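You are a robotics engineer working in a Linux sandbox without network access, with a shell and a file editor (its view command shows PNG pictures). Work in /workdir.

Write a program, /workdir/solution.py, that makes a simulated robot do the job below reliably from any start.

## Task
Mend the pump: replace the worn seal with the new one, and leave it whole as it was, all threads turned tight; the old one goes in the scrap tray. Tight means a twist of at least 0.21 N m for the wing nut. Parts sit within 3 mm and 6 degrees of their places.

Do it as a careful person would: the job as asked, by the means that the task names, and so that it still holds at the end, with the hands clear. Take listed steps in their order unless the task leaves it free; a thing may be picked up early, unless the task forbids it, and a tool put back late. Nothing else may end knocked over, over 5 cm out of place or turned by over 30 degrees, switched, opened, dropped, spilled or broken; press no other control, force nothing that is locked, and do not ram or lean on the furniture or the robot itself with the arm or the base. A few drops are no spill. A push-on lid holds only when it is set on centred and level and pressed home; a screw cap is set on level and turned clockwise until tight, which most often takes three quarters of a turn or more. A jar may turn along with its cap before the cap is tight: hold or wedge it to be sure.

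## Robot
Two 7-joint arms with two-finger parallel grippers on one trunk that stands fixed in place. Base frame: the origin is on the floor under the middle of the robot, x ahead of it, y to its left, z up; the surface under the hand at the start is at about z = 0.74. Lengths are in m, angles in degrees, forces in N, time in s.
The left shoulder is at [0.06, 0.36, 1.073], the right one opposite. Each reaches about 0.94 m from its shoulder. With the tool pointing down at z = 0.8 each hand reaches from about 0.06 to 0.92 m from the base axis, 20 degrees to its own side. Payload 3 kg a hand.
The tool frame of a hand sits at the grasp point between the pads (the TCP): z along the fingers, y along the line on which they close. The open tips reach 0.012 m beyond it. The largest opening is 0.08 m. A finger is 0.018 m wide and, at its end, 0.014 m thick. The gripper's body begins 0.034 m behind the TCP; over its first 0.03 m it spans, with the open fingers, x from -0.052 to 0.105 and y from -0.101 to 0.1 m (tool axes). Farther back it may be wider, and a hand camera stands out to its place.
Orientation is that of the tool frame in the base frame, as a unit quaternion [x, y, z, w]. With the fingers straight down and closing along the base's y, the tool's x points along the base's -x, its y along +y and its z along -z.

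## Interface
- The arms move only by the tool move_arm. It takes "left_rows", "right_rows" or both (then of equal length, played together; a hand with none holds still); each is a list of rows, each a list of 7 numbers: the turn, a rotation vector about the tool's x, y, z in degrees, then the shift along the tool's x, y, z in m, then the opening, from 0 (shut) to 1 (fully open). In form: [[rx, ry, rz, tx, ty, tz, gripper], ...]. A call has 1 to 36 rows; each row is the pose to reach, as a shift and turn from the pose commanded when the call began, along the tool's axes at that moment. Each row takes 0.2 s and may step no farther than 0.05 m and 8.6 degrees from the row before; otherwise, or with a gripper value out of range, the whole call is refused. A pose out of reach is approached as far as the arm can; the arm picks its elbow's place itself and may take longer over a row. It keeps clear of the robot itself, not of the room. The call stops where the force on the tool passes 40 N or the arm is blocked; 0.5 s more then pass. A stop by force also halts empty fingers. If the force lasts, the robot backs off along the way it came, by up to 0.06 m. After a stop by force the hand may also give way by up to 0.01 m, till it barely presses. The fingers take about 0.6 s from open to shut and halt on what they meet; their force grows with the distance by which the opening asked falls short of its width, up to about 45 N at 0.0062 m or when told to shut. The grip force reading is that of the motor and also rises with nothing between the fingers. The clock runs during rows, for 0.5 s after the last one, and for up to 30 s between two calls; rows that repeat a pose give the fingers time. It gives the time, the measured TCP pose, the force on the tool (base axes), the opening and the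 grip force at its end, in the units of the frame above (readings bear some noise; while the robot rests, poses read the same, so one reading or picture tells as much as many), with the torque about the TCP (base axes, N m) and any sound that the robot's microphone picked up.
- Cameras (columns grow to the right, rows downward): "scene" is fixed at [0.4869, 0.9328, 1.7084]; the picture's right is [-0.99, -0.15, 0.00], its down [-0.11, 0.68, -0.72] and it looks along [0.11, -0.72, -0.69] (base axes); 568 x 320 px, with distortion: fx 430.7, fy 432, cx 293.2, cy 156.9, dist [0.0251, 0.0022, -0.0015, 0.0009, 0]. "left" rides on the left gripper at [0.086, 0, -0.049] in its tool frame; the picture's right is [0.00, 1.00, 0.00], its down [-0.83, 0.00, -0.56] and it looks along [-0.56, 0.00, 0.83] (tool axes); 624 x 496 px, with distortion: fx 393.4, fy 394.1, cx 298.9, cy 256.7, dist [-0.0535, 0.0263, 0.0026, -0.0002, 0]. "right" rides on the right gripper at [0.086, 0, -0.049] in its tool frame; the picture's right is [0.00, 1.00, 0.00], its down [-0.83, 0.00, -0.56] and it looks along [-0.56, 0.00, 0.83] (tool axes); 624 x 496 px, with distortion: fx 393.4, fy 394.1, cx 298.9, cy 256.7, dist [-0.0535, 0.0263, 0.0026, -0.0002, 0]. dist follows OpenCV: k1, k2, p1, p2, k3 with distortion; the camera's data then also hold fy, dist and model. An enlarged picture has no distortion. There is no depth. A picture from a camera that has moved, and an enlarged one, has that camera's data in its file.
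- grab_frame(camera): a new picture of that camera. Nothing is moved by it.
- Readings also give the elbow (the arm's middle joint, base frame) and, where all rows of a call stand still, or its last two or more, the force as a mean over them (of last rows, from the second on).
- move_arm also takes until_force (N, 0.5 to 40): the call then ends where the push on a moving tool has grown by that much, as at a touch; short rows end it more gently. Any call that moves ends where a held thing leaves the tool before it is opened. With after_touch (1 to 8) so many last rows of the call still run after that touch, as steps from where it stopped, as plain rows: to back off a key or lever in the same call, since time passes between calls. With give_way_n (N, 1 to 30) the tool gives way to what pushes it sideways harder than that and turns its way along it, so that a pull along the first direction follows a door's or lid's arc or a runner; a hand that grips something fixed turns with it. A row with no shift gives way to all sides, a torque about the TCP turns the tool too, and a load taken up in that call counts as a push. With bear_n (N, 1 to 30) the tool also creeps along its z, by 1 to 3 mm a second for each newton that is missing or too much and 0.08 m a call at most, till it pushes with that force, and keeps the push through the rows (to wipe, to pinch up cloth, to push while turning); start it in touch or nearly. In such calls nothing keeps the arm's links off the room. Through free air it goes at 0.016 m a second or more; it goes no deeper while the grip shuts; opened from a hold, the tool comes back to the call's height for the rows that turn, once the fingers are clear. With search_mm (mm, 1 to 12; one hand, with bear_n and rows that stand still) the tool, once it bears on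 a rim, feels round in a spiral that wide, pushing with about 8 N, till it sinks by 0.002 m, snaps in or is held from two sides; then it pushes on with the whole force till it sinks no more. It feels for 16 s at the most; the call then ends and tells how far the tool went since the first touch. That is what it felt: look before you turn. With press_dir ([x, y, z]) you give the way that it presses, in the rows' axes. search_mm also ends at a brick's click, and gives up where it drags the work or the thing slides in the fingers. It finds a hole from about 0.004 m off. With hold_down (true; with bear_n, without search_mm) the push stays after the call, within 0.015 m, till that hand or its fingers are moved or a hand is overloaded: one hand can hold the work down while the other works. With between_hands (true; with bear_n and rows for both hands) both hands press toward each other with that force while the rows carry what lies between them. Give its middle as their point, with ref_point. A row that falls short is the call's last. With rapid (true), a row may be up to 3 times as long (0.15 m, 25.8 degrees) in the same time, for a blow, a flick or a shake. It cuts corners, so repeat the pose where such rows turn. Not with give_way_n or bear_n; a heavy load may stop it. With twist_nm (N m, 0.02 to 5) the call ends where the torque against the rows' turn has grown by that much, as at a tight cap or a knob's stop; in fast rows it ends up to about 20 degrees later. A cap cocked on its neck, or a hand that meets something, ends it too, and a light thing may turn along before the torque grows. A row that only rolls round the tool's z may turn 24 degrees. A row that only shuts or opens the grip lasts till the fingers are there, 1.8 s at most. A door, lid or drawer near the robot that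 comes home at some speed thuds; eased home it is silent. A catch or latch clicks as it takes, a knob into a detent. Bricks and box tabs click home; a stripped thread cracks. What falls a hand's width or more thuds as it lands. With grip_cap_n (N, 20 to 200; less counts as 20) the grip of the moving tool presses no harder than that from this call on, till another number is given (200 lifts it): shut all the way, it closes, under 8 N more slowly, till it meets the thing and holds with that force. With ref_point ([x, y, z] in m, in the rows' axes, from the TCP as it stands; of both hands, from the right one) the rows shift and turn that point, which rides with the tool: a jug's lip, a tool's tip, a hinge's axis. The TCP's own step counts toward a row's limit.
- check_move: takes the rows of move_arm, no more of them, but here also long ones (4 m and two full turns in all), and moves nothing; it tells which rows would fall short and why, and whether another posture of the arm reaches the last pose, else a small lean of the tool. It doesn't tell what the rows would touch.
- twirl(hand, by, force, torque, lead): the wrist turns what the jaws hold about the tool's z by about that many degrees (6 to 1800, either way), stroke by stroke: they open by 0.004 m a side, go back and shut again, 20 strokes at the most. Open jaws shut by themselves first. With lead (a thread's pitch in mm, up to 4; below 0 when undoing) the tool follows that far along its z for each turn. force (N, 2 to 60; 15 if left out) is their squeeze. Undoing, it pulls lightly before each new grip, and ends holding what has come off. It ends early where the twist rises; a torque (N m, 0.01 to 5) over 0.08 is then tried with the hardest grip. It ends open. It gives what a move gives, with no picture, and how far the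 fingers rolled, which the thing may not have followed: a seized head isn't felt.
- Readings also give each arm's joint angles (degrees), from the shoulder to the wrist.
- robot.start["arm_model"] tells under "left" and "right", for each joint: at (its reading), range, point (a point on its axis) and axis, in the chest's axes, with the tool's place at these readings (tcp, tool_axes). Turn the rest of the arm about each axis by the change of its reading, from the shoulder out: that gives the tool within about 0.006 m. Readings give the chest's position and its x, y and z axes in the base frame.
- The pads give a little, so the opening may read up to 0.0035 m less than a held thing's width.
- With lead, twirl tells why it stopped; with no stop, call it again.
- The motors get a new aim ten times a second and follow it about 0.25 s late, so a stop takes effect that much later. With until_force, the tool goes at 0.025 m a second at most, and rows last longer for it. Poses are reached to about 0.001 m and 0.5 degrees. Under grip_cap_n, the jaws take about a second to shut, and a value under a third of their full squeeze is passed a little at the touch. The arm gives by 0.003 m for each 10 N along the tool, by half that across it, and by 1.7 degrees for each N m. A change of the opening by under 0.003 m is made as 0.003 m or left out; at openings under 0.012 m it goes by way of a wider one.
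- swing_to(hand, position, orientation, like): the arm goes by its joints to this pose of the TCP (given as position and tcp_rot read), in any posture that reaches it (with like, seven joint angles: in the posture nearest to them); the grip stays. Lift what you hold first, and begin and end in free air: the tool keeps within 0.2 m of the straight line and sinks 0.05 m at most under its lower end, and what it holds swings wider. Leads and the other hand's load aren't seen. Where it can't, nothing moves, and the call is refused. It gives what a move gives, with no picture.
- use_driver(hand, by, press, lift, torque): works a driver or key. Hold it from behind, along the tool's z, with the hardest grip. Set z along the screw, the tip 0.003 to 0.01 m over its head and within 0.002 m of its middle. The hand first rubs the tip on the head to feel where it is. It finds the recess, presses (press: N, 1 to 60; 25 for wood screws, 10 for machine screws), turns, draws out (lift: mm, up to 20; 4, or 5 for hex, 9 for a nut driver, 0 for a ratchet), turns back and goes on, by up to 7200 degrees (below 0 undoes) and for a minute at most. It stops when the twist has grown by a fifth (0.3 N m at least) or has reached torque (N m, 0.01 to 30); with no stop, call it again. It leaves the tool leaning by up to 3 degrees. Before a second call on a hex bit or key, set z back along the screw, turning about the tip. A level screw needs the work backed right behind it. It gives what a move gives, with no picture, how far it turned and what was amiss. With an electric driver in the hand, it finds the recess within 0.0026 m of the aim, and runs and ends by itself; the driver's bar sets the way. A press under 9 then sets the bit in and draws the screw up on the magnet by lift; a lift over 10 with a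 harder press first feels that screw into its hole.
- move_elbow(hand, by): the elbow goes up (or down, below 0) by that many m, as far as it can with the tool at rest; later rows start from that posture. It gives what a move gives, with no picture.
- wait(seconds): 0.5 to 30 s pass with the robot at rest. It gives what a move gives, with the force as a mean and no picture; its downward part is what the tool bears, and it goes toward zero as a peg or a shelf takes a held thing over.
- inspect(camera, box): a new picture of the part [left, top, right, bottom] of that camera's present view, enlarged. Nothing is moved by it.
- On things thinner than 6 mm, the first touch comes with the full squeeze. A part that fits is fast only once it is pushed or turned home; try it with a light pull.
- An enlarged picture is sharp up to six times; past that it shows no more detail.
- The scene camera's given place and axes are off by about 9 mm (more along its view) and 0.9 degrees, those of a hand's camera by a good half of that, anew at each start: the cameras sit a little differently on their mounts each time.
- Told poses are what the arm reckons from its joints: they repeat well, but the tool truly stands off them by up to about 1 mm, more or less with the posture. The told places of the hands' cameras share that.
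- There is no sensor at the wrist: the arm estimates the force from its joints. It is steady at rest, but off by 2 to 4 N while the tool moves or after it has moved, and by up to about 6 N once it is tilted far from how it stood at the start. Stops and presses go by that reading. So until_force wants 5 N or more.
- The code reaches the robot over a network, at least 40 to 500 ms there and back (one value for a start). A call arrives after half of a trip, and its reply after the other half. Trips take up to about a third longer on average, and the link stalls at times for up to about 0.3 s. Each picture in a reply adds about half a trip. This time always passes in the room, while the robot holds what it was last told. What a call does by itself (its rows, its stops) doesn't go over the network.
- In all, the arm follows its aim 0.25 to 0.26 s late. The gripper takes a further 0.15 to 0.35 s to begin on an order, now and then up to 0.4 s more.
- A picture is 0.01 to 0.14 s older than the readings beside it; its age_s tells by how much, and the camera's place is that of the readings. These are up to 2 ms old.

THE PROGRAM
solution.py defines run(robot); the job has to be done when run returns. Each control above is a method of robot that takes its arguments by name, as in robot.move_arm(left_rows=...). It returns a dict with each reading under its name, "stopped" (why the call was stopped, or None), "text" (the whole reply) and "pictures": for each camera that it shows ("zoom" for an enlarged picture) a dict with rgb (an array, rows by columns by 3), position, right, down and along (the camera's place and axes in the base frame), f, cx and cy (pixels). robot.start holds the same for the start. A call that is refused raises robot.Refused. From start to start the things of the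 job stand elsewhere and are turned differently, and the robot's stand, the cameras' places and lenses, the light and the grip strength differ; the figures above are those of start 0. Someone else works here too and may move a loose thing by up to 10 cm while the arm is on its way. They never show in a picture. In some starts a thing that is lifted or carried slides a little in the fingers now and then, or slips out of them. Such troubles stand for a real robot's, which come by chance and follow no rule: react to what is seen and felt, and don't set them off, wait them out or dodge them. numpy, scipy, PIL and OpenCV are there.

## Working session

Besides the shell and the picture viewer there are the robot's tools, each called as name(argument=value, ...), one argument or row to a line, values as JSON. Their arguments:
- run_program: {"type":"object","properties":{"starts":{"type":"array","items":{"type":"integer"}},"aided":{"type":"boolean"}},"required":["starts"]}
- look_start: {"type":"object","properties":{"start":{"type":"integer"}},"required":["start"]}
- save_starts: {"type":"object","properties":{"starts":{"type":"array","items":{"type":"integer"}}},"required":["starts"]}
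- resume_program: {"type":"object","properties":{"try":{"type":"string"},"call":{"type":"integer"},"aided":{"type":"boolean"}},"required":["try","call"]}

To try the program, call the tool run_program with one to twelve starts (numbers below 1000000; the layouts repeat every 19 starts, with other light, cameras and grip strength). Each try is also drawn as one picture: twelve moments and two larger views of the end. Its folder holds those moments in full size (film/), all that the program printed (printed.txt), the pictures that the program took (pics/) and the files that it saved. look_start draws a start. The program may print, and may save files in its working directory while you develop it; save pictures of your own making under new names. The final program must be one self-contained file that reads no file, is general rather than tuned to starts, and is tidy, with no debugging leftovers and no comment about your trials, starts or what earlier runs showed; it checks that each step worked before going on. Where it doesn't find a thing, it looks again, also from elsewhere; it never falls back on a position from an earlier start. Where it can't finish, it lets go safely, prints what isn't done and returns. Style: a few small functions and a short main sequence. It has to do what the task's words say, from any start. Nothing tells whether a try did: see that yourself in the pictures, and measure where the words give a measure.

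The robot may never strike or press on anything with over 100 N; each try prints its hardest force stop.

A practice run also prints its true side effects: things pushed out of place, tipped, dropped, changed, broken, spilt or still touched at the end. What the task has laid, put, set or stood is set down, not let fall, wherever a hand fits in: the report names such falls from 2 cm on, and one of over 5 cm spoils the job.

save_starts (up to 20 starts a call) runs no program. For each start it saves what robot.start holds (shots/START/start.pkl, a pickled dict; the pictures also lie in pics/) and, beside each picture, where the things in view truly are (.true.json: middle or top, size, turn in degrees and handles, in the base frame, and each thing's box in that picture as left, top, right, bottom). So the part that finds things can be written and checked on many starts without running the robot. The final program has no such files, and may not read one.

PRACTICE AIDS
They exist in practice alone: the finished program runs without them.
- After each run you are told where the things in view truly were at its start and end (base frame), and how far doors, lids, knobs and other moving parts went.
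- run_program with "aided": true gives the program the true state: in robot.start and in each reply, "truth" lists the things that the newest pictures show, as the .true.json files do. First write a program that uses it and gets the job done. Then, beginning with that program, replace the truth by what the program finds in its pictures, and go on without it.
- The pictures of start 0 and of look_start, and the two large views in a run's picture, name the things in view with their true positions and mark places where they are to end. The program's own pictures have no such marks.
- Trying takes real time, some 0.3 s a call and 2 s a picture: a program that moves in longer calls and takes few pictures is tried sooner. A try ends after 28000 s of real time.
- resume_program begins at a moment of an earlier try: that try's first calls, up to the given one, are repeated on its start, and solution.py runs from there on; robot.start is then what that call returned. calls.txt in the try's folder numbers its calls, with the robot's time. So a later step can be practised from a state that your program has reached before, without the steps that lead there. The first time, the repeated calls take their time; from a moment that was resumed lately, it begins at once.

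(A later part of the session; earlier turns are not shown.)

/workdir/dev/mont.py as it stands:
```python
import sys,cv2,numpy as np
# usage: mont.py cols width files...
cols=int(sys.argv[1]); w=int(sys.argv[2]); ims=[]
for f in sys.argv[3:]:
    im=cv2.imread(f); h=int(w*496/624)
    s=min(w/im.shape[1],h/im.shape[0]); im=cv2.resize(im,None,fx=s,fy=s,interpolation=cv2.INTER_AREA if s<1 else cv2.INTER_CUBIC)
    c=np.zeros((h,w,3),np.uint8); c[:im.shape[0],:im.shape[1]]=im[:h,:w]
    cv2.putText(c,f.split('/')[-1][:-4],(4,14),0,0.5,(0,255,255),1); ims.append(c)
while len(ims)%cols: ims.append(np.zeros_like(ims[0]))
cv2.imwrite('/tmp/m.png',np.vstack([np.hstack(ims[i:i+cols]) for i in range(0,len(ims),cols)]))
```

View /tmp/m.png

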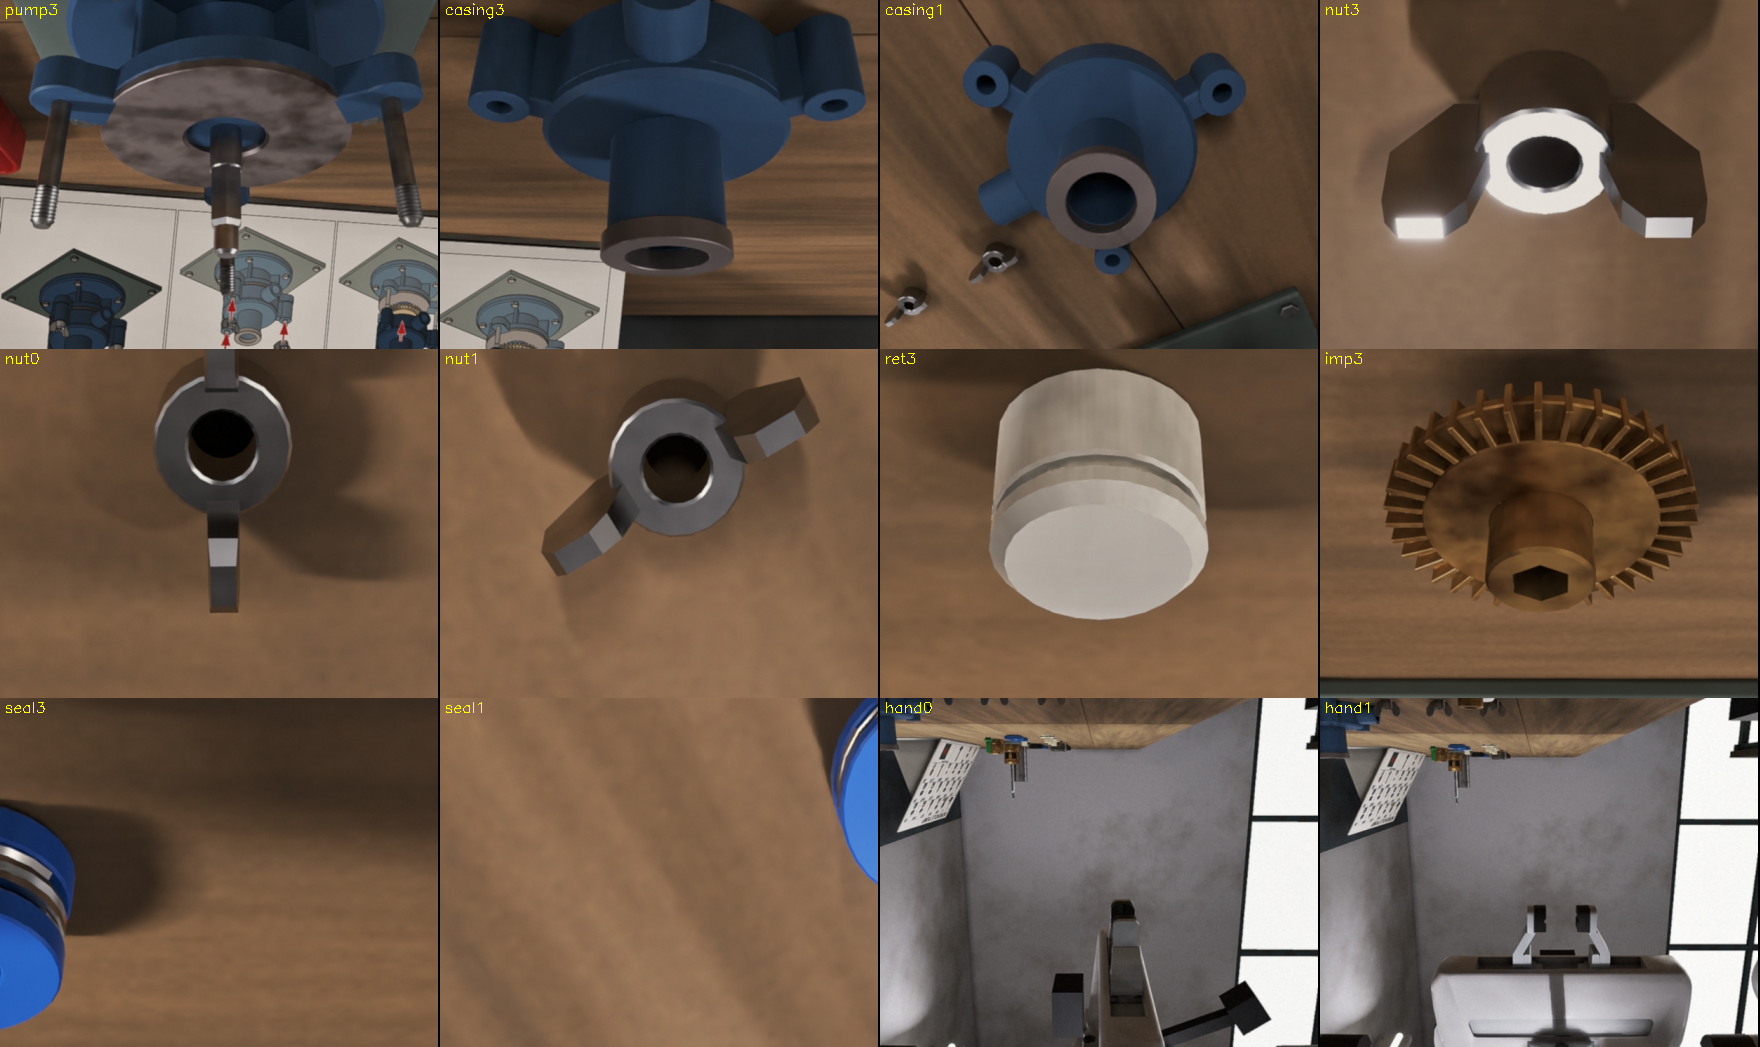

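```bash
cd /workdir && cat > dev/vis0.py <<'EOF'
import cv2
import numpy as np
from scipy.optimize import least_squares
from scipy.spatial import ConvexHull
from scipy.spatial.transform import Rotation


def frame(place=(0, 0, 0), turn=(0, 0, 0)):
    """A 4x4 pose from a place and a rotation vector in degrees."""
    pose = np.eye(4)
    pose[:3, :3] = Rotation.from_rotvec(turn, degrees=True).as_matrix()
    pose[:3, 3] = place
    return pose


def upright(x, y, z, yaw=0.0):
    return frame((x, y, z), (0, 0, yaw))


def carry(pose, points):
    return np.asarray(points) @ pose[:3, :3].T + pose[:3, 3]


def ring(radius, z, x=0.0, y=0.0, sides=32):
    angle = np.arange(sides) * 2 * np.pi / sides
    return np.c_[x + radius * np.cos(angle), y + radius * np.sin(angle), np.full(sides, z)]


def lathe(*profile, **where):
    return np.vstack([ring(radius, z, **where) for radius, z in profile])


def box(xs, ys, zs):
    return np.array([(x, y, z) for x in xs for y in ys for z in zs], float)


class Shape:
    """Convex solids and the rims of holes, given in mm, as points along their edges."""

    def __init__(self, solids, rims=(), spacing=1.0):
        self.hulls = [ConvexHull(np.asarray(solid) / 1000) for solid in solids]
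        edges = [edge for hull in self.hulls for edge in self.hull_edges(hull)]
        up = np.array([0.0, 0.0, 1.0])
        for rim in rims:
            edges += [(a / 1000, b / 1000, up, up, True) for a, b in zip(rim, np.roll(rim, 1, axis=0))]
        rows = []
        for a, b, left, right, sharp in edges:
            length = np.linalg.norm(b - a)
            count = max(1, round(length * 1000 / spacing))
            rows += [[*(a + (b - a) * (k + 0.5) / count), *(b - a) / length, *left, *right, sharp]
                     for k in range(count)]
        self.edges = np.array(rows)
        self.corners = np.vstack([hull.points for hull in self.hulls])

    @staticmethod
    def hull_edges(hull):
        for i, neighbours in enumerate(hull.neighbors):
            for k, j in enumerate(neighbours):
                left, right = hull.equations[i, :3], hull.equations[j, :3]
                if i < j and left @ right < 0.9999:
                    a, b = hull.points[np.delete(hull.simplices[i], k)]
                    yield a, b, left, right, left @ right < 0.9

    def hides(self, points, eye):
        hidden = np.zeros(len(points), bool)
        for hull in self.hulls:
            planes = np.unique(hull.equations.round(7), axis=0)
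            start = points @ planes[:, :3].T + planes[:, 3] + 0.0001
            change = (eye - points) @ planes[:, :3].T + 1e-12
            cross = -start / change
            enter = np.where(change < 0, cross, 0).max(axis=1).clip(0)
            hidden |= enter < np.where(change > 0, cross, 1).min(axis=1)
        return hidden

    def outline(self, eye):
        """The edge points and their directions that show from a place in the shape's frame."""
        points, along, left, right, sharp = np.split(self.edges, [3, 6, 9, 12], axis=1)
        left, right = ((eye - points) * left).sum(1) > 0, ((eye - points) * right).sum(1) > 0
        shown = (left != right) | (left & (sharp[:, 0] > 0))
        shown[shown] = ~self.hides(points[shown], eye)
        return points[shown], along[shown]


class View:
    def __init__(self, picture, mount=np.eye(4)):
        self.told = np.eye(4)
        axes = np.c_[picture['right'], picture['down'], picture['along']]
        self.told[:3, :3] = Rotation.from_matrix(axes).as_matrix()
        self.told[:3, 3] = picture['position']
        self.pose = self.told @ mount
        self.f, self.centre = picture['f'], np.array([picture['cx'], picture['cy']])
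        self.rgb = np.asarray(picture['rgb'])
        self.log = np.log(self.rgb.astype(np.float32) + 12)

    def project(self, points, pose=np.eye(4)):
        seen = carry(np.linalg.inv(self.pose) @ pose, points)
        return self.centre + self.f * seen[..., :2] / np.maximum(seen[..., 2:], 0.01)

    def inside(self, pixels, margin=2):
        return np.all((pixels > margin) & (pixels < np.array(self.rgb.shape[1::-1]) - 1 - margin), axis=-1)

    def scale(self, pose):
        """Pixels to a metre at a pose."""
        return self.f / max(0.01, (np.linalg.inv(self.pose) @ pose)[2, 3])

    def outline(self, shape, pose):
        points, along = shape.outline((np.linalg.inv(pose) @ self.pose)[:3, 3])
        pixels = self.project(points, pose)
        step = self.project(points + 1e-4 * along, pose) - pixels
        normals = step[:, ::-1] * [1, -1] / (np.linalg.norm(step, axis=1, keepdims=True) + 1e-9)
        return points, pixels, normals

    def match(self, shape, pose, reach):
        scale = self.scale(pose)
        points, pixels, normals = self.outline(shape, pose)
        reach = max(2.0, reach * scale)
        keep = self.inside(pixels, 3)
        points, pixels, normals = points[keep], pixels[keep], normals[keep]
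        if not len(points):
            return points, pixels, normals, np.zeros(0)
        blur = max(0.8, reach / 8)
        image = cv2.GaussianBlur(self.log, (0, 0), blur)
        offsets = np.linspace(-reach, reach, 33)
        def sample(shift):
            at = (pixels[:, None] + (offsets[:, None] + shift) * normals[:, None]).astype(np.float32)
            return cv2.remap(image, at, None, cv2.INTER_CUBIC, borderMode=cv2.BORDER_REPLICATE)
        contrast = np.linalg.norm(sample(blur) - sample(-blur), axis=2)
        peak = (contrast[:, 1:-1] >= contrast[:, :-2]) & (contrast[:, 1:-1] > contrast[:, 2:])
        strength = peak * contrast[:, 1:-1] / (contrast[:, 1:-1] + 0.15)
        best = (strength * np.exp(-1.5 * (offsets[1:-1] / reach) ** 2)).argmax(axis=1)
        each = np.arange(len(points))
        before, at, after = (contrast[each, best + k] for k in range(3))
        shift = offsets[best + 1] + 0.5 * (before - after) / np.minimum(before - 2 * at + after, -1e-6) * reach / 16
        return points, pixels + shift.clip(-reach, reach)[:, None] * normals, normals, strength[each, best]
EOF
cat > dev/dims.py <<'EOF'
import pickle, sys
from vis0 import *
np.set_printoptions(precision=4, suppress=True, linewidth=150)
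def load(f, mount=np.eye(4)): return View(pickle.load(open('/workdir/runs/' + f + '.pkl', 'rb')), mount)
def overlay(v, shape, pose, name):
    im = cv2.resize(v.rgb[:, :, ::-1].copy(), None, fx=2, fy=2, interpolation=cv2.INTER_CUBIC)
    _, px, _ = v.outline(shape, pose)
    for p in px: cv2.circle(im, (int((p[0] * 2 + 0.5) * 16), int((p[1] * 2 + .5) * 16)), 20, (0, 255, 0), -1, cv2.LINE_AA, 4)
    cv2.imwrite('/tmp/' + name + '.png', im)

def fitdims(build, dims, free, sets, reaches, fit_mount=True, posefree=(0, 1, 5), verbose=True):
    """sets: list of dict(views, pose, mount); dims are fitted through a per-point linearisation"""
    for reach in reaches:
        shape = build(dims)
        # derivative of edge points with respect to each dimension, by nearest neighbour along matching hull vertices
        from scipy.spatial import cKDTree
        verts = np.vstack([np.asarray(s, float) for s in build(dims, raw=True)])
        dv = np.array([np.vstack([np.asarray(s, float) for s in build({**dims, k: dims[k] + 0.01}, raw=True)]) - verts for k in free]).reshape(len(free), len(verts), 3) / 0.01
        # each edge point lies between two vertices: find them
        owner = {}
        segs = []
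        raw = build(dims, raw=True); ns = len(shape.hulls); o = 0
        for i, s in enumerate(raw):
            s = np.asarray(s, float)
            if i < ns:
                h = shape.hulls[i]
                for a in range(len(h.simplices)):
                    for k, j in enumerate(h.neighbors[a]):
                        if a < j and h.equations[a, :3] @ h.equations[j, :3] < 0.9999: segs.append(np.delete(h.simplices[a], k) + o)
            else: segs += [np.array([o + k, o + (k - 1) % len(s)]) for k in range(len(s))]
            o += len(s)
        segs = np.array(segs); A, B = verts[segs[:, 0]], verts[segs[:, 1]]
        def deriv(P):
            P = P * 1000; d = B - A
            t = (((P[:, None] - A) * d).sum(2) / (d * d).sum(1)).clip(0, 1)
            j = np.linalg.norm(A + t[..., None] * d - P[:, None], axis=2).argmin(1); t = t[np.arange(len(P)), j][:, None]
            return (dv[:, segs[j, 0]] * (1 - t) + dv[:, segs[j, 1]] * t) / 1000
        M = []
        for s in sets:
            for v in s['views']: v.pose = v.told @ s['mount']
            ms = [v.match(shape, s['pose'], reach) for v in s['views']]
            M.append([(m, deriv(m[0]), v.scale(s['pose'] @ frame(shape.corners.mean(0)))) for m, v in zip(ms, s['views']) ])
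        nf = len(free); npz = len(posefree); per = npz + 6 * fit_mount
        def unpack(x, i):
            y = x[nf + i * per:nf + (i + 1) * per]; d = np.zeros(6); d[list(posefree)] = y[:npz]
            m = sets[i]['mount'] @ frame(y[npz:npz + 3] / 1000, y[npz + 3:]) if fit_mount else sets[i]['mount']
            return sets[i]['pose'] @ frame(d[:3] / 1000, d[3:]), m
        def res(x):
            out = []
            for i, s in enumerate(sets):
                pose, mount = unpack(x, i)
                for v, ((P, T, N, W), D, sc) in zip(s['views'], M[i]):
                    v.pose = v.told @ mount
                    r = ((v.project(P + np.tensordot(x[:nf], D, 1), pose) - T) * N).sum(1) / sc / (reach / 4)
                    out.append(W * r / np.sqrt(1 + r * r) )
            return np.concatenate(out + [x * 0.1])
        x = least_squares(res, np.zeros(nf + per * len(sets)), max_nfev=8).x
        new = [unpack(x, i) for i in range(len(sets))]
        for s, (p, m) in zip(sets, new):
            s['pose'], s['mount'] = p, m
            for v in s['views']: v.pose = v.told @ m
        dims = {**dims, **{k: dims[k] + x[i] for i, k in enumerate(free)}}
    if verbose:
        print({k: round(float(dims[k]), 2) for k in free})
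        for s in sets: print(s['pose'][:3, 3], Rotation.from_matrix(s['pose'][:3, :3]).as_rotvec(degrees=True), 'mount', s['mount'][:3, 3] * 1000, Rotation.from_matrix(s['mount'][:3, :3]).as_rotvec(degrees=True))
    return dims

def casing_solids(d, z0=0):
    ears = [(d['R'], 0), (d['ex'], d['ey']), (d['ex'], -d['ey'])]
    s = [lathe((d['rb'], z0), (d['rb'], z0 + d['hb'] - d['cb']), (d['rb'] - d['cb'], z0 + d['hb'])), lathe((d['rn'], z0 + d['hb']), (d['rn'], z0 + d['hf'])),
         lathe((d['rf'], z0 + d['hf']), (d['rf'], z0 + d['ht']))]
    s += [lathe((d['re'], z0), (d['re'], z0 + d['he']), x=x, y=y, sides=24) for x, y in ears]
    s += [lathe((d['ro'], -30), (d['ro'], -d['lo']), sides=24)[:, ::-1] + [0, 0, z0 + d['ho']]]
    rims = [ring(d['ri'], z0 + d['ht'])]
    return s, rims, ears
def pump(d, raw=False):
    s, rims, ears = casing_solids(d, 52)
    s += [box((-d['a'], d['a']), (-d['a2'], d['a2']), (0, d['h'])), lathe((d['r1'], d['h']), (d['r1'], d['h1'])), lathe((d['rb'], 40), (d['rb'], 52))]
    s += [lathe((d['re'], 42), (d['re'], 52), x=x, y=y, sides=24) for x, y in ears]
    return s + rims if raw else Shape(s, rims, 2.5)
D = dict(R=51, ex=-22.4, ey=45.8, rb=38, hb=38, cb=1.5, rn=17.5, hf=57, rf=19, ht=62, re=8.5, he=26, ro=10, lo=58, ho=18, ri=12, a=65, a2=65, h=6, r1=52, h1=13)
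if __name__ == '__main__':
    v = load('021_start0/cal0'); overlay(v, pump(D), upright(0.675, 0.16, 0.74), 'o0')
    v = load('021_start0/cal5'); overlay(v, pump(D), upright(0.675, 0.16, 0.74), 'o1')
EOF
cd dev && python3 dims.py && python3 mont.py 2 800 /tmp/o0.png /tmp/o1.png
```

```text
(no output)
```

View /tmp/m.png

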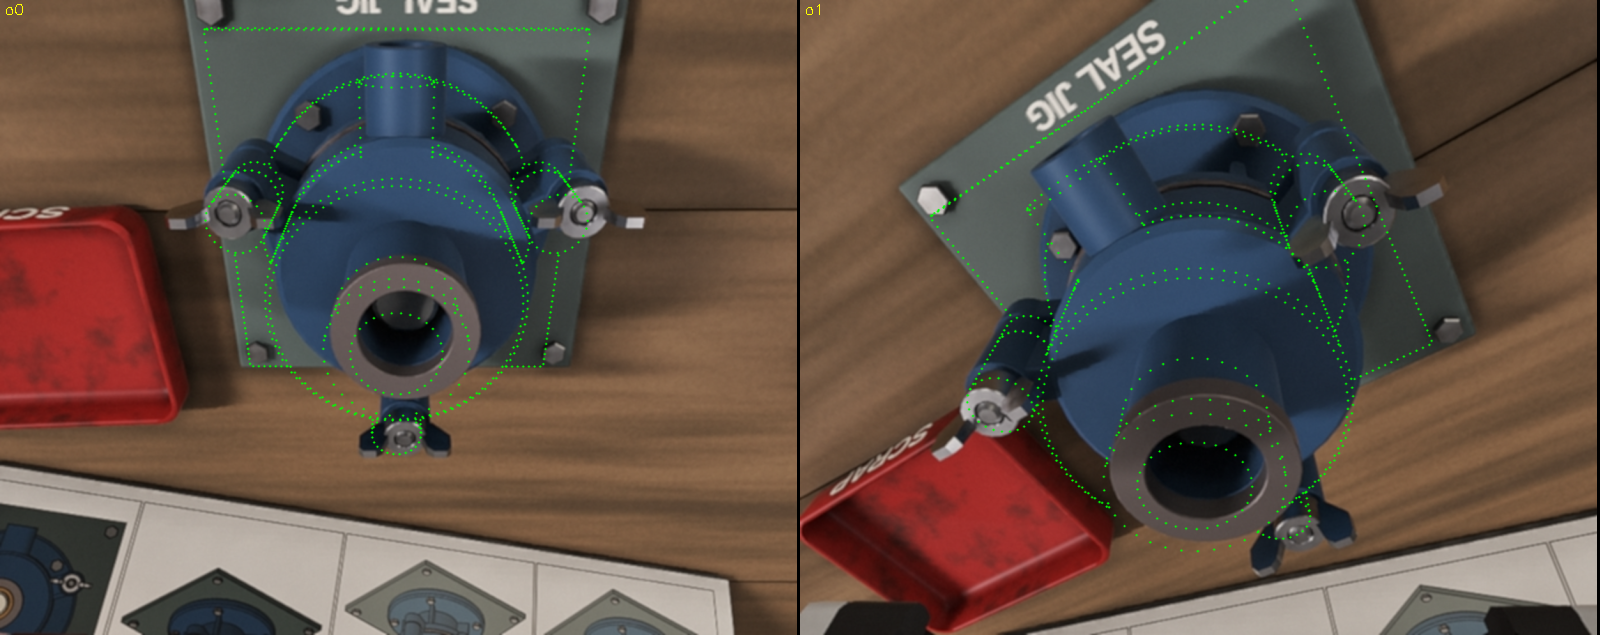

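```bash
cd /workdir; ls; ls dev; cat dev/lib.py; cat dev/vis0.py; cat dev/dims.py
```

```text
dev
pics
runs
shots
solution.py
start0
dims.py
e1.py
lib.py
mont.py
vis0.py
import time
import cv2
import numpy as np
from scipy.spatial.transform import Rotation as Rot

DOWN = Rot.from_quat([0, 1, 0, 0])


def down(yaw=0.0):
    return Rot.from_euler('z', yaw, degrees=True) * DOWN


class Hand:
    def __init__(self, robot, side):
        self.robot, self.side = robot, side
        self.last = robot.start
        self.p = np.array(robot.start[side + '_position'], float)
        self.R = Rot.from_quat(robot.start[side + '_tcp_rot'])
        self.g = min(1.0, robot.start[side + '_finger_gap'] / 0.08)

    def get(self, key):
        return np.array(self.last[self.side + '_' + key])

    def sync(self):
        self.p = self.get('position').astype(float)
        self.R = Rot.from_quat(self.get('tcp_rot'))

    def show(self, tag=''):
        r = self.last
        print(tag, 't=%.1f' % r['clock'], 'pos', self.get('position'), 'cmd', self.p.round(4),
              'eul', (Rot.from_quat(self.get('tcp_rot')) * DOWN.inv()).as_euler('xyz', degrees=True).round(1),
              'F', self.get('wrist_force'), 'T', self.get('wrist_torque'), 'gap', self.get('finger_gap'),
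              'gf', self.get('finger_force'), 'j7', self.get('joint angles')[6], 'stopped', r['stopped'], r.get('sound', ''))

    def go(self, p=None, R=None, g=None, step=0.045, turn=8.0, hold=0, **kw):
        p = self.p if p is None else np.array(p, float)
        R = self.R if R is None else R
        g = self.g if g is None else g
        d = self.R.inv().apply(p - self.p)
        rv = (self.R.inv() * R).as_rotvec(degrees=True)
        n = max(1, int(np.ceil(max(np.linalg.norm(d) / step, np.linalg.norm(rv) / turn))))
        if n + hold > 36:
            self.go((p + self.p) / 2, self.R * Rot.from_rotvec(rv / 2, degrees=True), g, step, turn, 0, **kw)
            if self.last['stopped']:
                return self.last
            return self.go(p, R, g, step, turn, hold, **kw)
        rows = [[*(rv * k / n), *(d * k / n), g] for k in range(1, n + 1)]
        rows += [rows[-1]] * hold
        rows = [[float(v) for v in r] for r in rows]
        self.last = self.robot.move_arm(**{self.side + '_rows': rows}, **kw)
        self.p, self.R, self.g = p, R, g
        if self.last['stopped']:
            self.sync()
        return self.last


def save(name, pic):
    import pickle
    cv2.imwrite(name + '.png', pic['rgb'][:, :, ::-1])
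    pickle.dump({k: (np.array(v) if k == 'rgb' else v) for k, v in pic.items()}, open(name + '.pkl', 'wb'))


def truth(robot, names=None, cam='left', tag=''):
    r = robot.grab_frame(camera=cam)
    out = [t for t in r['truth'] if names is None or any(n in t['name'] for n in names)]
    print('  TRUTH', tag, '; '.join('%s %s yaw %s tilt %s z %s' % (t['name'], t.get('centre'), t.get('yaw'), t.get('tilt'), t.get('foot_top_z')) for t in out if 'centre' in t))
    if tag:
        save(tag, r['pictures'][cam])
    return out


def path(H, pts, **kw):
    """pts: (position, yaw, grip) waypoints with the tool down, one row each"""
    rows = []
    y0 = getattr(H, 'yaw')
    for p, yaw, g in pts:
        d = H.R.inv().apply(np.array(p) - H.p)
        rows.append([0, 0, float(y0 - yaw), *map(float, d), float(g)])
    H.last = H.robot.move_arm(**{H.side + '_rows': rows}, **kw)
    H.p, H.yaw, H.g = np.array(pts[-1][0], float), pts[-1][1], pts[-1][2]
    H.R = down(H.yaw)
    if H.last['stopped']:
        H.sync()
        H.yaw = (H.R * DOWN.inv()).as_euler('zyx', degrees=True)[0]
    return H.last


def goy(H, p=None, yaw=None, g=None, step=0.045, hold=0, **kw):
    p = H.p if p is None else np.array(p, float)
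    yaw = H.yaw if yaw is None else yaw
    g = H.g if g is None else g
    d = np.linalg.norm(p - H.p)
    n = max(1, int(np.ceil(max(d / step, abs(yaw - H.yaw) / (8.0 if d > 1e-6 else 23)))))
    pts = [(H.p + (p - H.p) * k / n, H.yaw + (yaw - H.yaw) * k / n, g) for k in range(1, n + 1)]
    return path(H, pts + [pts[-1]] * hold, **kw)


def undo(L, xy):
    z = 0.832
    P = lambda z: [xy[0], xy[1], z]
    goy(L, P(0.89), -90, 0.25)
    for k in range(20):
        pts = []
        if k:
            pts += [(P(z), 90, 0), (P(z), 90, 0.25), (P(z + 0.018), 90, 0.25)] + [(P(z + 0.018), 90 - 22.5 * i, 0.25) for i in range(1, 9)]
        else:
            pts += [(P(z + 0.018), -90, 0.25)]
        pts += [(P(z + 0.018), -90, 0.25), (P(z), -90, 0.25), (P(z), -90, 0.25), (P(z), -90, 0)]
        pts += [(P(z + 0.0005 * i / 8), -90 + 22.5 * i, 0) for i in range(1, 9)]
        z += 0.0005
        pts += [(P(z + 0.003), 90, 0)]
        path(L, pts)
        lag = z + 0.003 - L.get('position')[2]
        if L.last['stopped']:
            L.show()
        if lag < 0.0012:
            print('free after', k + 1, L.last['clock'], lag, L.get('wrist_force'))
            return z - 0.0005 * (k + 1)


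def zoom(robot, name, box=(200, 280, 400, 440), cam='left'):
    pic = robot.inspect(camera=cam, box=list(box))['pictures']['zoom']
    save(name, pic)
    return pic


def zoom_at(robot, L, name, P, half=0.025, cam='left'):
    P = np.array(P, float)
    c = L.R.inv().apply(P - L.p) - [0.086, 0, -0.049]
    x, y, z = c @ [0, 1, 0], c @ [-0.827, 0, -0.562], c @ [-0.562, 0, 0.827]
    u, v, h = 299 + 393.4 * x / z, 257 + 394 * y / z, 393 * half / z
    return zoom(robot, name, [int(max(0, u - h * 1.25)), int(max(0, v - h)), int(min(624, u + h * 1.25)), int(min(496, v + h))], cam)
import cv2
import numpy as np
from scipy.optimize import least_squares
from scipy.spatial import ConvexHull
from scipy.spatial.transform import Rotation


def frame(place=(0, 0, 0), turn=(0, 0, 0)):
    """A 4x4 pose from a place and a rotation vector in degrees."""
    pose = np.eye(4)
    pose[:3, :3] = Rotation.from_rotvec(turn, degrees=True).as_matrix()
    pose[:3, 3] = place
    return pose


def upright(x, y, z, yaw=0.0):
    return frame((x, y, z), (0, 0, yaw))


def carry(pose, points):
    return np.asarray(points) @ pose[:3, :3].T + pose[:3, 3]


def ring(radius, z, x=0.0, y=0.0, sides=32):
    angle = np.arange(sides) * 2 * np.pi / sides
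    return np.c_[x + radius * np.cos(angle), y + radius * np.sin(angle), np.full(sides, z)]


def lathe(*profile, **where):
    return np.vstack([ring(radius, z, **where) for radius, z in profile])


def box(xs, ys, zs):
    return np.array([(x, y, z) for x in xs for y in ys for z in zs], float)


class Shape:
    """Convex solids and the rims of holes, given in mm, as points along their edges."""

    def __init__(self, solids, rims=(), spacing=1.0):
        self.hulls = [ConvexHull(np.asarray(solid) / 1000) for solid in solids]
        edges = [edge for hull in self.hulls for edge in self.hull_edges(hull)]
        up = np.array([0.0, 0.0, 1.0])
        for rim in rims:
            edges += [(a / 1000, b / 1000, up, up, True) for a, b in zip(rim, np.roll(rim, 1, axis=0))]
        rows = []
        for a, b, left, right, sharp in edges:
            length = np.linalg.norm(b - a)
            count = max(1, round(length * 1000 / spacing))
            rows += [[*(a + (b - a) * (k + 0.5) / count), *(b - a) / length, *left, *right, sharp]
                     for k in range(count)]
        self.edges = np.array(rows)
        self.corners = np.vstack([hull.points for hull in self.hulls])

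    @staticmethod
    def hull_edges(hull):
        for i, neighbours in enumerate(hull.neighbors):
            for k, j in enumerate(neighbours):
                left, right = hull.equations[i, :3], hull.equations[j, :3]
                if i < j and left @ right < 0.9999:
                    a, b = hull.points[np.delete(hull.simplices[i], k)]
                    yield a, b, left, right, left @ right < 0.9

    def hides(self, points, eye):
        hidden = np.zeros(len(points), bool)
        for hull in self.hulls:
            planes = np.unique(hull.equations.round(7), axis=0)
            start = points @ planes[:, :3].T + planes[:, 3] + 0.0001
            change = (eye - points) @ planes[:, :3].T + 1e-12
            cross = -start / change
            enter = np.where(change < 0, cross, 0).max(axis=1).clip(0)
            hidden |= enter < np.where(change > 0, cross, 1).min(axis=1)
        return hidden

    def outline(self, eye):
        """The edge points and their directions that show from a place in the shape's frame."""
        points, along, left, right, sharp = np.split(self.edges, [3, 6, 9, 12], axis=1)
        left, right = ((eye - points) * left).sum(1) > 0, ((eye - points) * right).sum(1) > 0
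        shown = (left != right) | (left & (sharp[:, 0] > 0))
        shown[shown] = ~self.hides(points[shown], eye)
        return points[shown], along[shown]


class View:
    def __init__(self, picture, mount=np.eye(4)):
        self.told = np.eye(4)
        axes = np.c_[picture['right'], picture['down'], picture['along']]
        self.told[:3, :3] = Rotation.from_matrix(axes).as_matrix()
        self.told[:3, 3] = picture['position']
        self.pose = self.told @ mount
        self.f, self.centre = picture['f'], np.array([picture['cx'], picture['cy']])
        self.rgb = np.asarray(picture['rgb'])
        self.log = np.log(self.rgb.astype(np.float32) + 12)

    def project(self, points, pose=np.eye(4)):
        seen = carry(np.linalg.inv(self.pose) @ pose, points)
        return self.centre + self.f * seen[..., :2] / np.maximum(seen[..., 2:], 0.01)

    def inside(self, pixels, margin=2):
        return np.all((pixels > margin) & (pixels < np.array(self.rgb.shape[1::-1]) - 1 - margin), axis=-1)

    def scale(self, pose):
        """Pixels to a metre at a pose."""
        return self.f / max(0.01, (np.linalg.inv(self.pose) @ pose)[2, 3])

    def outline(self, shape, pose):
        points, along = shape.outline((np.linalg.inv(pose) @ self.pose)[:3, 3])
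        pixels = self.project(points, pose)
        step = self.project(points + 1e-4 * along, pose) - pixels
        normals = step[:, ::-1] * [1, -1] / (np.linalg.norm(step, axis=1, keepdims=True) + 1e-9)
        return points, pixels, normals

    def match(self, shape, pose, reach):
        scale = self.scale(pose)
        points, pixels, normals = self.outline(shape, pose)
        reach = max(2.0, reach * scale)
        keep = self.inside(pixels, 3)
        points, pixels, normals = points[keep], pixels[keep], normals[keep]
        if not len(points):
            return points, pixels, normals, np.zeros(0)
        blur = max(0.8, reach / 8)
        image = cv2.GaussianBlur(self.log, (0, 0), blur)
        offsets = np.linspace(-reach, reach, 33)
        def sample(shift):
            at = (pixels[:, None] + (offsets[:, None] + shift) * normals[:, None]).astype(np.float32)
            return cv2.remap(image, at, None, cv2.INTER_CUBIC, borderMode=cv2.BORDER_REPLICATE)
        contrast = np.linalg.norm(sample(blur) - sample(-blur), axis=2)
        peak = (contrast[:, 1:-1] >= contrast[:, :-2]) & (contrast[:, 1:-1] > contrast[:, 2:])
        strength = peak * contrast[:, 1:-1] / (contrast[:, 1:-1] + 0.15)
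        best = (strength * np.exp(-1.5 * (offsets[1:-1] / reach) ** 2)).argmax(axis=1)
        each = np.arange(len(points))
        before, at, after = (contrast[each, best + k] for k in range(3))
        shift = offsets[best + 1] + 0.5 * (before - after) / np.minimum(before - 2 * at + after, -1e-6) * reach / 16
        return points, pixels + shift.clip(-reach, reach)[:, None] * normals, normals, strength[each, best]
import pickle, sys
from vis0 import *
np.set_printoptions(precision=4, suppress=True, linewidth=150)
def load(f, mount=np.eye(4)): return View(pickle.load(open('/workdir/runs/' + f + '.pkl', 'rb')), mount)
def overlay(v, shape, pose, name):
    im = cv2.resize(v.rgb[:, :, ::-1].copy(), None, fx=2, fy=2, interpolation=cv2.INTER_CUBIC)
    _, px, _ = v.outline(shape, pose)
    for p in px: cv2.circle(im, (int((p[0] * 2 + 0.5) * 16), int((p[1] * 2 + .5) * 16)), 20, (0, 255, 0), -1, cv2.LINE_AA, 4)
    cv2.imwrite('/tmp/' + name + '.png', im)

def fitdims(build, dims, free, sets, reaches, fit_mount=True, posefree=(0, 1, 5), verbose=True):
    """sets: list of dict(views, pose, mount); dims are fitted through a per-point linearisation"""
    for reach in reaches:
        shape = build(dims)
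        # derivative of edge points with respect to each dimension, by nearest neighbour along matching hull vertices
        from scipy.spatial import cKDTree
        verts = np.vstack([np.asarray(s, float) for s in build(dims, raw=True)])
        dv = np.array([np.vstack([np.asarray(s, float) for s in build({**dims, k: dims[k] + 0.01}, raw=True)]) - verts for k in free]).reshape(len(free), len(verts), 3) / 0.01
        # each edge point lies between two vertices: find them
        owner = {}
        segs = []
        raw = build(dims, raw=True); ns = len(shape.hulls); o = 0
        for i, s in enumerate(raw):
            s = np.asarray(s, float)
            if i < ns:
                h = shape.hulls[i]
                for a in range(len(h.simplices)):
                    for k, j in enumerate(h.neighbors[a]):
                        if a < j and h.equations[a, :3] @ h.equations[j, :3] < 0.9999: segs.append(np.delete(h.simplices[a], k) + o)
            else: segs += [np.array([o + k, o + (k - 1) % len(s)]) for k in range(len(s))]
            o += len(s)
        segs = np.array(segs); A, B = verts[segs[:, 0]], verts[segs[:, 1]]
        def deriv(P):
            P = P * 1000; d = B - A
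            t = (((P[:, None] - A) * d).sum(2) / (d * d).sum(1)).clip(0, 1)
            j = np.linalg.norm(A + t[..., None] * d - P[:, None], axis=2).argmin(1); t = t[np.arange(len(P)), j][:, None]
            return (dv[:, segs[j, 0]] * (1 - t) + dv[:, segs[j, 1]] * t) / 1000
        M = []
        for s in sets:
            for v in s['views']: v.pose = v.told @ s['mount']
            ms = [v.match(shape, s['pose'], reach) for v in s['views']]
            M.append([(m, deriv(m[0]), v.scale(s['pose'] @ frame(shape.corners.mean(0)))) for m, v in zip(ms, s['views']) ])
        nf = len(free); npz = len(posefree); per = npz + 6 * fit_mount
        def unpack(x, i):
            y = x[nf + i * per:nf + (i + 1) * per]; d = np.zeros(6); d[list(posefree)] = y[:npz]
            m = sets[i]['mount'] @ frame(y[npz:npz + 3] / 1000, y[npz + 3:]) if fit_mount else sets[i]['mount']
            return sets[i]['pose'] @ frame(d[:3] / 1000, d[3:]), m
        def res(x):
            out = []
            for i, s in enumerate(sets):
                pose, mount = unpack(x, i)
                for v, ((P, T, N, W), D, sc) in zip(s['views'], M[i]):
                    v.pose = v.told @ mount
                    r = ((v.project(P + np.tensordot(x[:nf], D, 1), pose) - T) * N).sum(1) / sc / (reach / 4)
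                    out.append(W * r / np.sqrt(1 + r * r) )
            return np.concatenate(out + [x * 0.1])
        x = least_squares(res, np.zeros(nf + per * len(sets)), max_nfev=8).x
        new = [unpack(x, i) for i in range(len(sets))]
        for s, (p, m) in zip(sets, new):
            s['pose'], s['mount'] = p, m
            for v in s['views']: v.pose = v.told @ m
        dims = {**dims, **{k: dims[k] + x[i] for i, k in enumerate(free)}}
    if verbose:
        print({k: round(float(dims[k]), 2) for k in free})
        for s in sets: print(s['pose'][:3, 3], Rotation.from_matrix(s['pose'][:3, :3]).as_rotvec(degrees=True), 'mount', s['mount'][:3, 3] * 1000, Rotation.from_matrix(s['mount'][:3, :3]).as_rotvec(degrees=True))
    return dims

def casing_solids(d, z0=0):
    ears = [(d['R'], 0), (d['ex'], d['ey']), (d['ex'], -d['ey'])]
    s = [lathe((d['rb'], z0), (d['rb'], z0 + d['hb'] - d['cb']), (d['rb'] - d['cb'], z0 + d['hb'])), lathe((d['rn'], z0 + d['hb']), (d['rn'], z0 + d['hf'])),
         lathe((d['rf'], z0 + d['hf']), (d['rf'], z0 + d['ht']))]
    s += [lathe((d['re'], z0), (d['re'], z0 + d['he']), x=x, y=y, sides=24) for x, y in ears]
    s += [lathe((d['ro'], -30), (d['ro'], -d['lo']), sides=24)[:, ::-1] + [0, 0, z0 + d['ho']]]
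    rims = [ring(d['ri'], z0 + d['ht'])]
    return s, rims, ears
def pump(d, raw=False):
    s, rims, ears = casing_solids(d, 52)
    s += [box((-d['a'], d['a']), (-d['a2'], d['a2']), (0, d['h'])), lathe((d['r1'], d['h']), (d['r1'], d['h1'])), lathe((d['rb'], 40), (d['rb'], 52))]
    s += [lathe((d['re'], 42), (d['re'], 52), x=x, y=y, sides=24) for x, y in ears]
    return s + rims if raw else Shape(s, rims, 2.5)
D = dict(R=51, ex=-22.4, ey=45.8, rb=38, hb=38, cb=1.5, rn=17.5, hf=57, rf=19, ht=62, re=8.5, he=26, ro=10, lo=58, ho=18, ri=12, a=65, a2=65, h=6, r1=52, h1=13)
if __name__ == '__main__':
    v = load('021_start0/cal0'); overlay(v, pump(D), upright(0.675, 0.16, 0.74), 'o0')
    v = load('021_start0/cal5'); overlay(v, pump(D), upright(0.675, 0.16, 0.74), 'o1')
```

```bash
cd /workdir; cat dev/e1.py; ls runs; ls runs/022_start0 runs/021_start0; nproc; free -g; python3 -c "import cv2, scipy, numpy; print(cv2.__version__, scipy.__version__, numpy.__version__)"
```

```text
def run(robot):
    L = Hand(robot, 'left'); L.yaw = 0
    c = np.array([0.6757, 0.160, 0.0])
    L.p = c + [0, 0, 0.871]; L.R = down(0); L.g = 0.4
    goy(L, c + [0, 0, 0.93], g=1.0)
    things = dict(pump=([0.675, 0.16, 0.80], 0.07, 0.11), casing=([0.701, 0.359, 0.77], 0.07, 0.12), nut=([0.561, 0.331, 0.748], 0.018, 0.09), ret=([0.5, 0.25, 0.747], 0.016, 0.09),
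                  imp=([0.5, 0.161, 0.76], 0.035, 0.09), seal=([0.571, -0.064, 0.747], 0.018, 0.09))
    for name, (p, half, h) in things.items():
        p = np.array(p)
        goy(L, [*L.p[:2], 0.92]); goy(L, [*p[:2], 0.92])
        for i, yaw in enumerate((0, -120, 70)):
            off = down(yaw).apply([-0.04 if half < 0.05 else 0, 0, 0])
            goy(L, p + off + [0, 0, h], yaw, hold=1)
            zoom_at(robot, L, '%s%d' % (name, i), p, half)
        goy(L, [*p[:2], 0.92]); goy(L, yaw=0)
        if name in ('casing', 'pump'):
            L.go(p + [-0.07, 0, 0.07], Rot.from_euler('y', -25, degrees=True) * down(0), hold=1)
            zoom_at(robot, L, '%s3' % name, p, half * 0.8)
            L.go([*p[:2], 0.92], down(0))
        elif name == 'nut':
            goy(L, [*p[:2], 0.92], -90); goy(L, p + [0, -0.01, 0.03], hold=1)
            zoom_at(robot, L, '%s3' % name, p, half)
            goy(L, [*p[:2], 0.92], 0)
        else:
            goy(L, p + [-0.02, 0, 0.03], hold=1)
            zoom_at(robot, L, '%s3' % name, p, half)
    R = Hand(robot, 'right')
    m = np.array([0.45, 0.1, 0.95])
    goy(L, [*L.p[:2], 0.95]); goy(L, m, 0, 0.3)
    R.go(m + [0, -0.2, -0.06], Rot.from_euler('x', 70, degrees=True) * down(90), hold=1)
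    zoom(robot, 'hand0', [150, 100, 450, 400], 'right')
    goy(L, m, 90, hold=1)
    zoom(robot, 'hand1', [100, 100, 500, 400], 'right')
002_start0
003_start0
004_start0
005_start0
006_start0
007_start0
008_start0
009_start0
010_start0
011_start0
012_start0
013_start0
014_start0
015_start0
016_start0
017_start0
018_start0
019_start0
020_start13
020_start14
020_start23
020_start24
020_start32
020_start33
020_start4
020_start5
021_start0
021_start101
021_start106
021_start17
021_start208
021_start3
022_start0
runs/021_start0:
cal0.pkl
cal0.png
cal1.pkl
cal1.png
cal2.pkl
cal2.png
cal3.pkl
cal3.png
cal4.pkl
cal4.png
cal5.pkl
cal5.png
cal6.pkl
cal6.png
calls.txt
film
film.png
pics
printed.txt
solution.py
wide0.pkl
wide0.png
wide1.pkl
wide1.png
wide2.pkl
wide2.png
wide3.pkl
wide3.png
wide4.pkl
wide4.png

runs/022_start0:
calls.txt
casing0.pkl
casing0.png
casing1.pkl
casing1.png
casing2.pkl
casing2.png
casing3.pkl
casing3.png
film
film.png
hand0.pkl
hand0.png
hand1.pkl
hand1.png
imp0.pkl
imp0.png
imp1.pkl
imp1.png
imp2.pkl
imp2.png
imp3.pkl
imp3.png
nut0.pkl
nut0.png
nut1.pkl
nut1.png
nut2.pkl
nut2.png
nut3.pkl
nut3.png
pics
printed.txt
pump0.pkl
pump0.png
pump1.pkl
pump1.png
pump2.pkl
pump2.png
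pump3.pkl
pump3.png
ret0.pkl
ret0.png
ret1.pkl
ret1.png
ret2.pkl
ret2.png
ret3.pkl
ret3.png
seal0.pkl
seal0.png
seal1.pkl
seal1.png
seal2.pkl
seal2.png
seal3.pkl
seal3.png
solution.py
2
               total        used        free      shared  buff/cache   available
Mem:               3           0           3           0           0           3
Swap:              0           0           0
4.12.0 1.16.1 2.3.5
```

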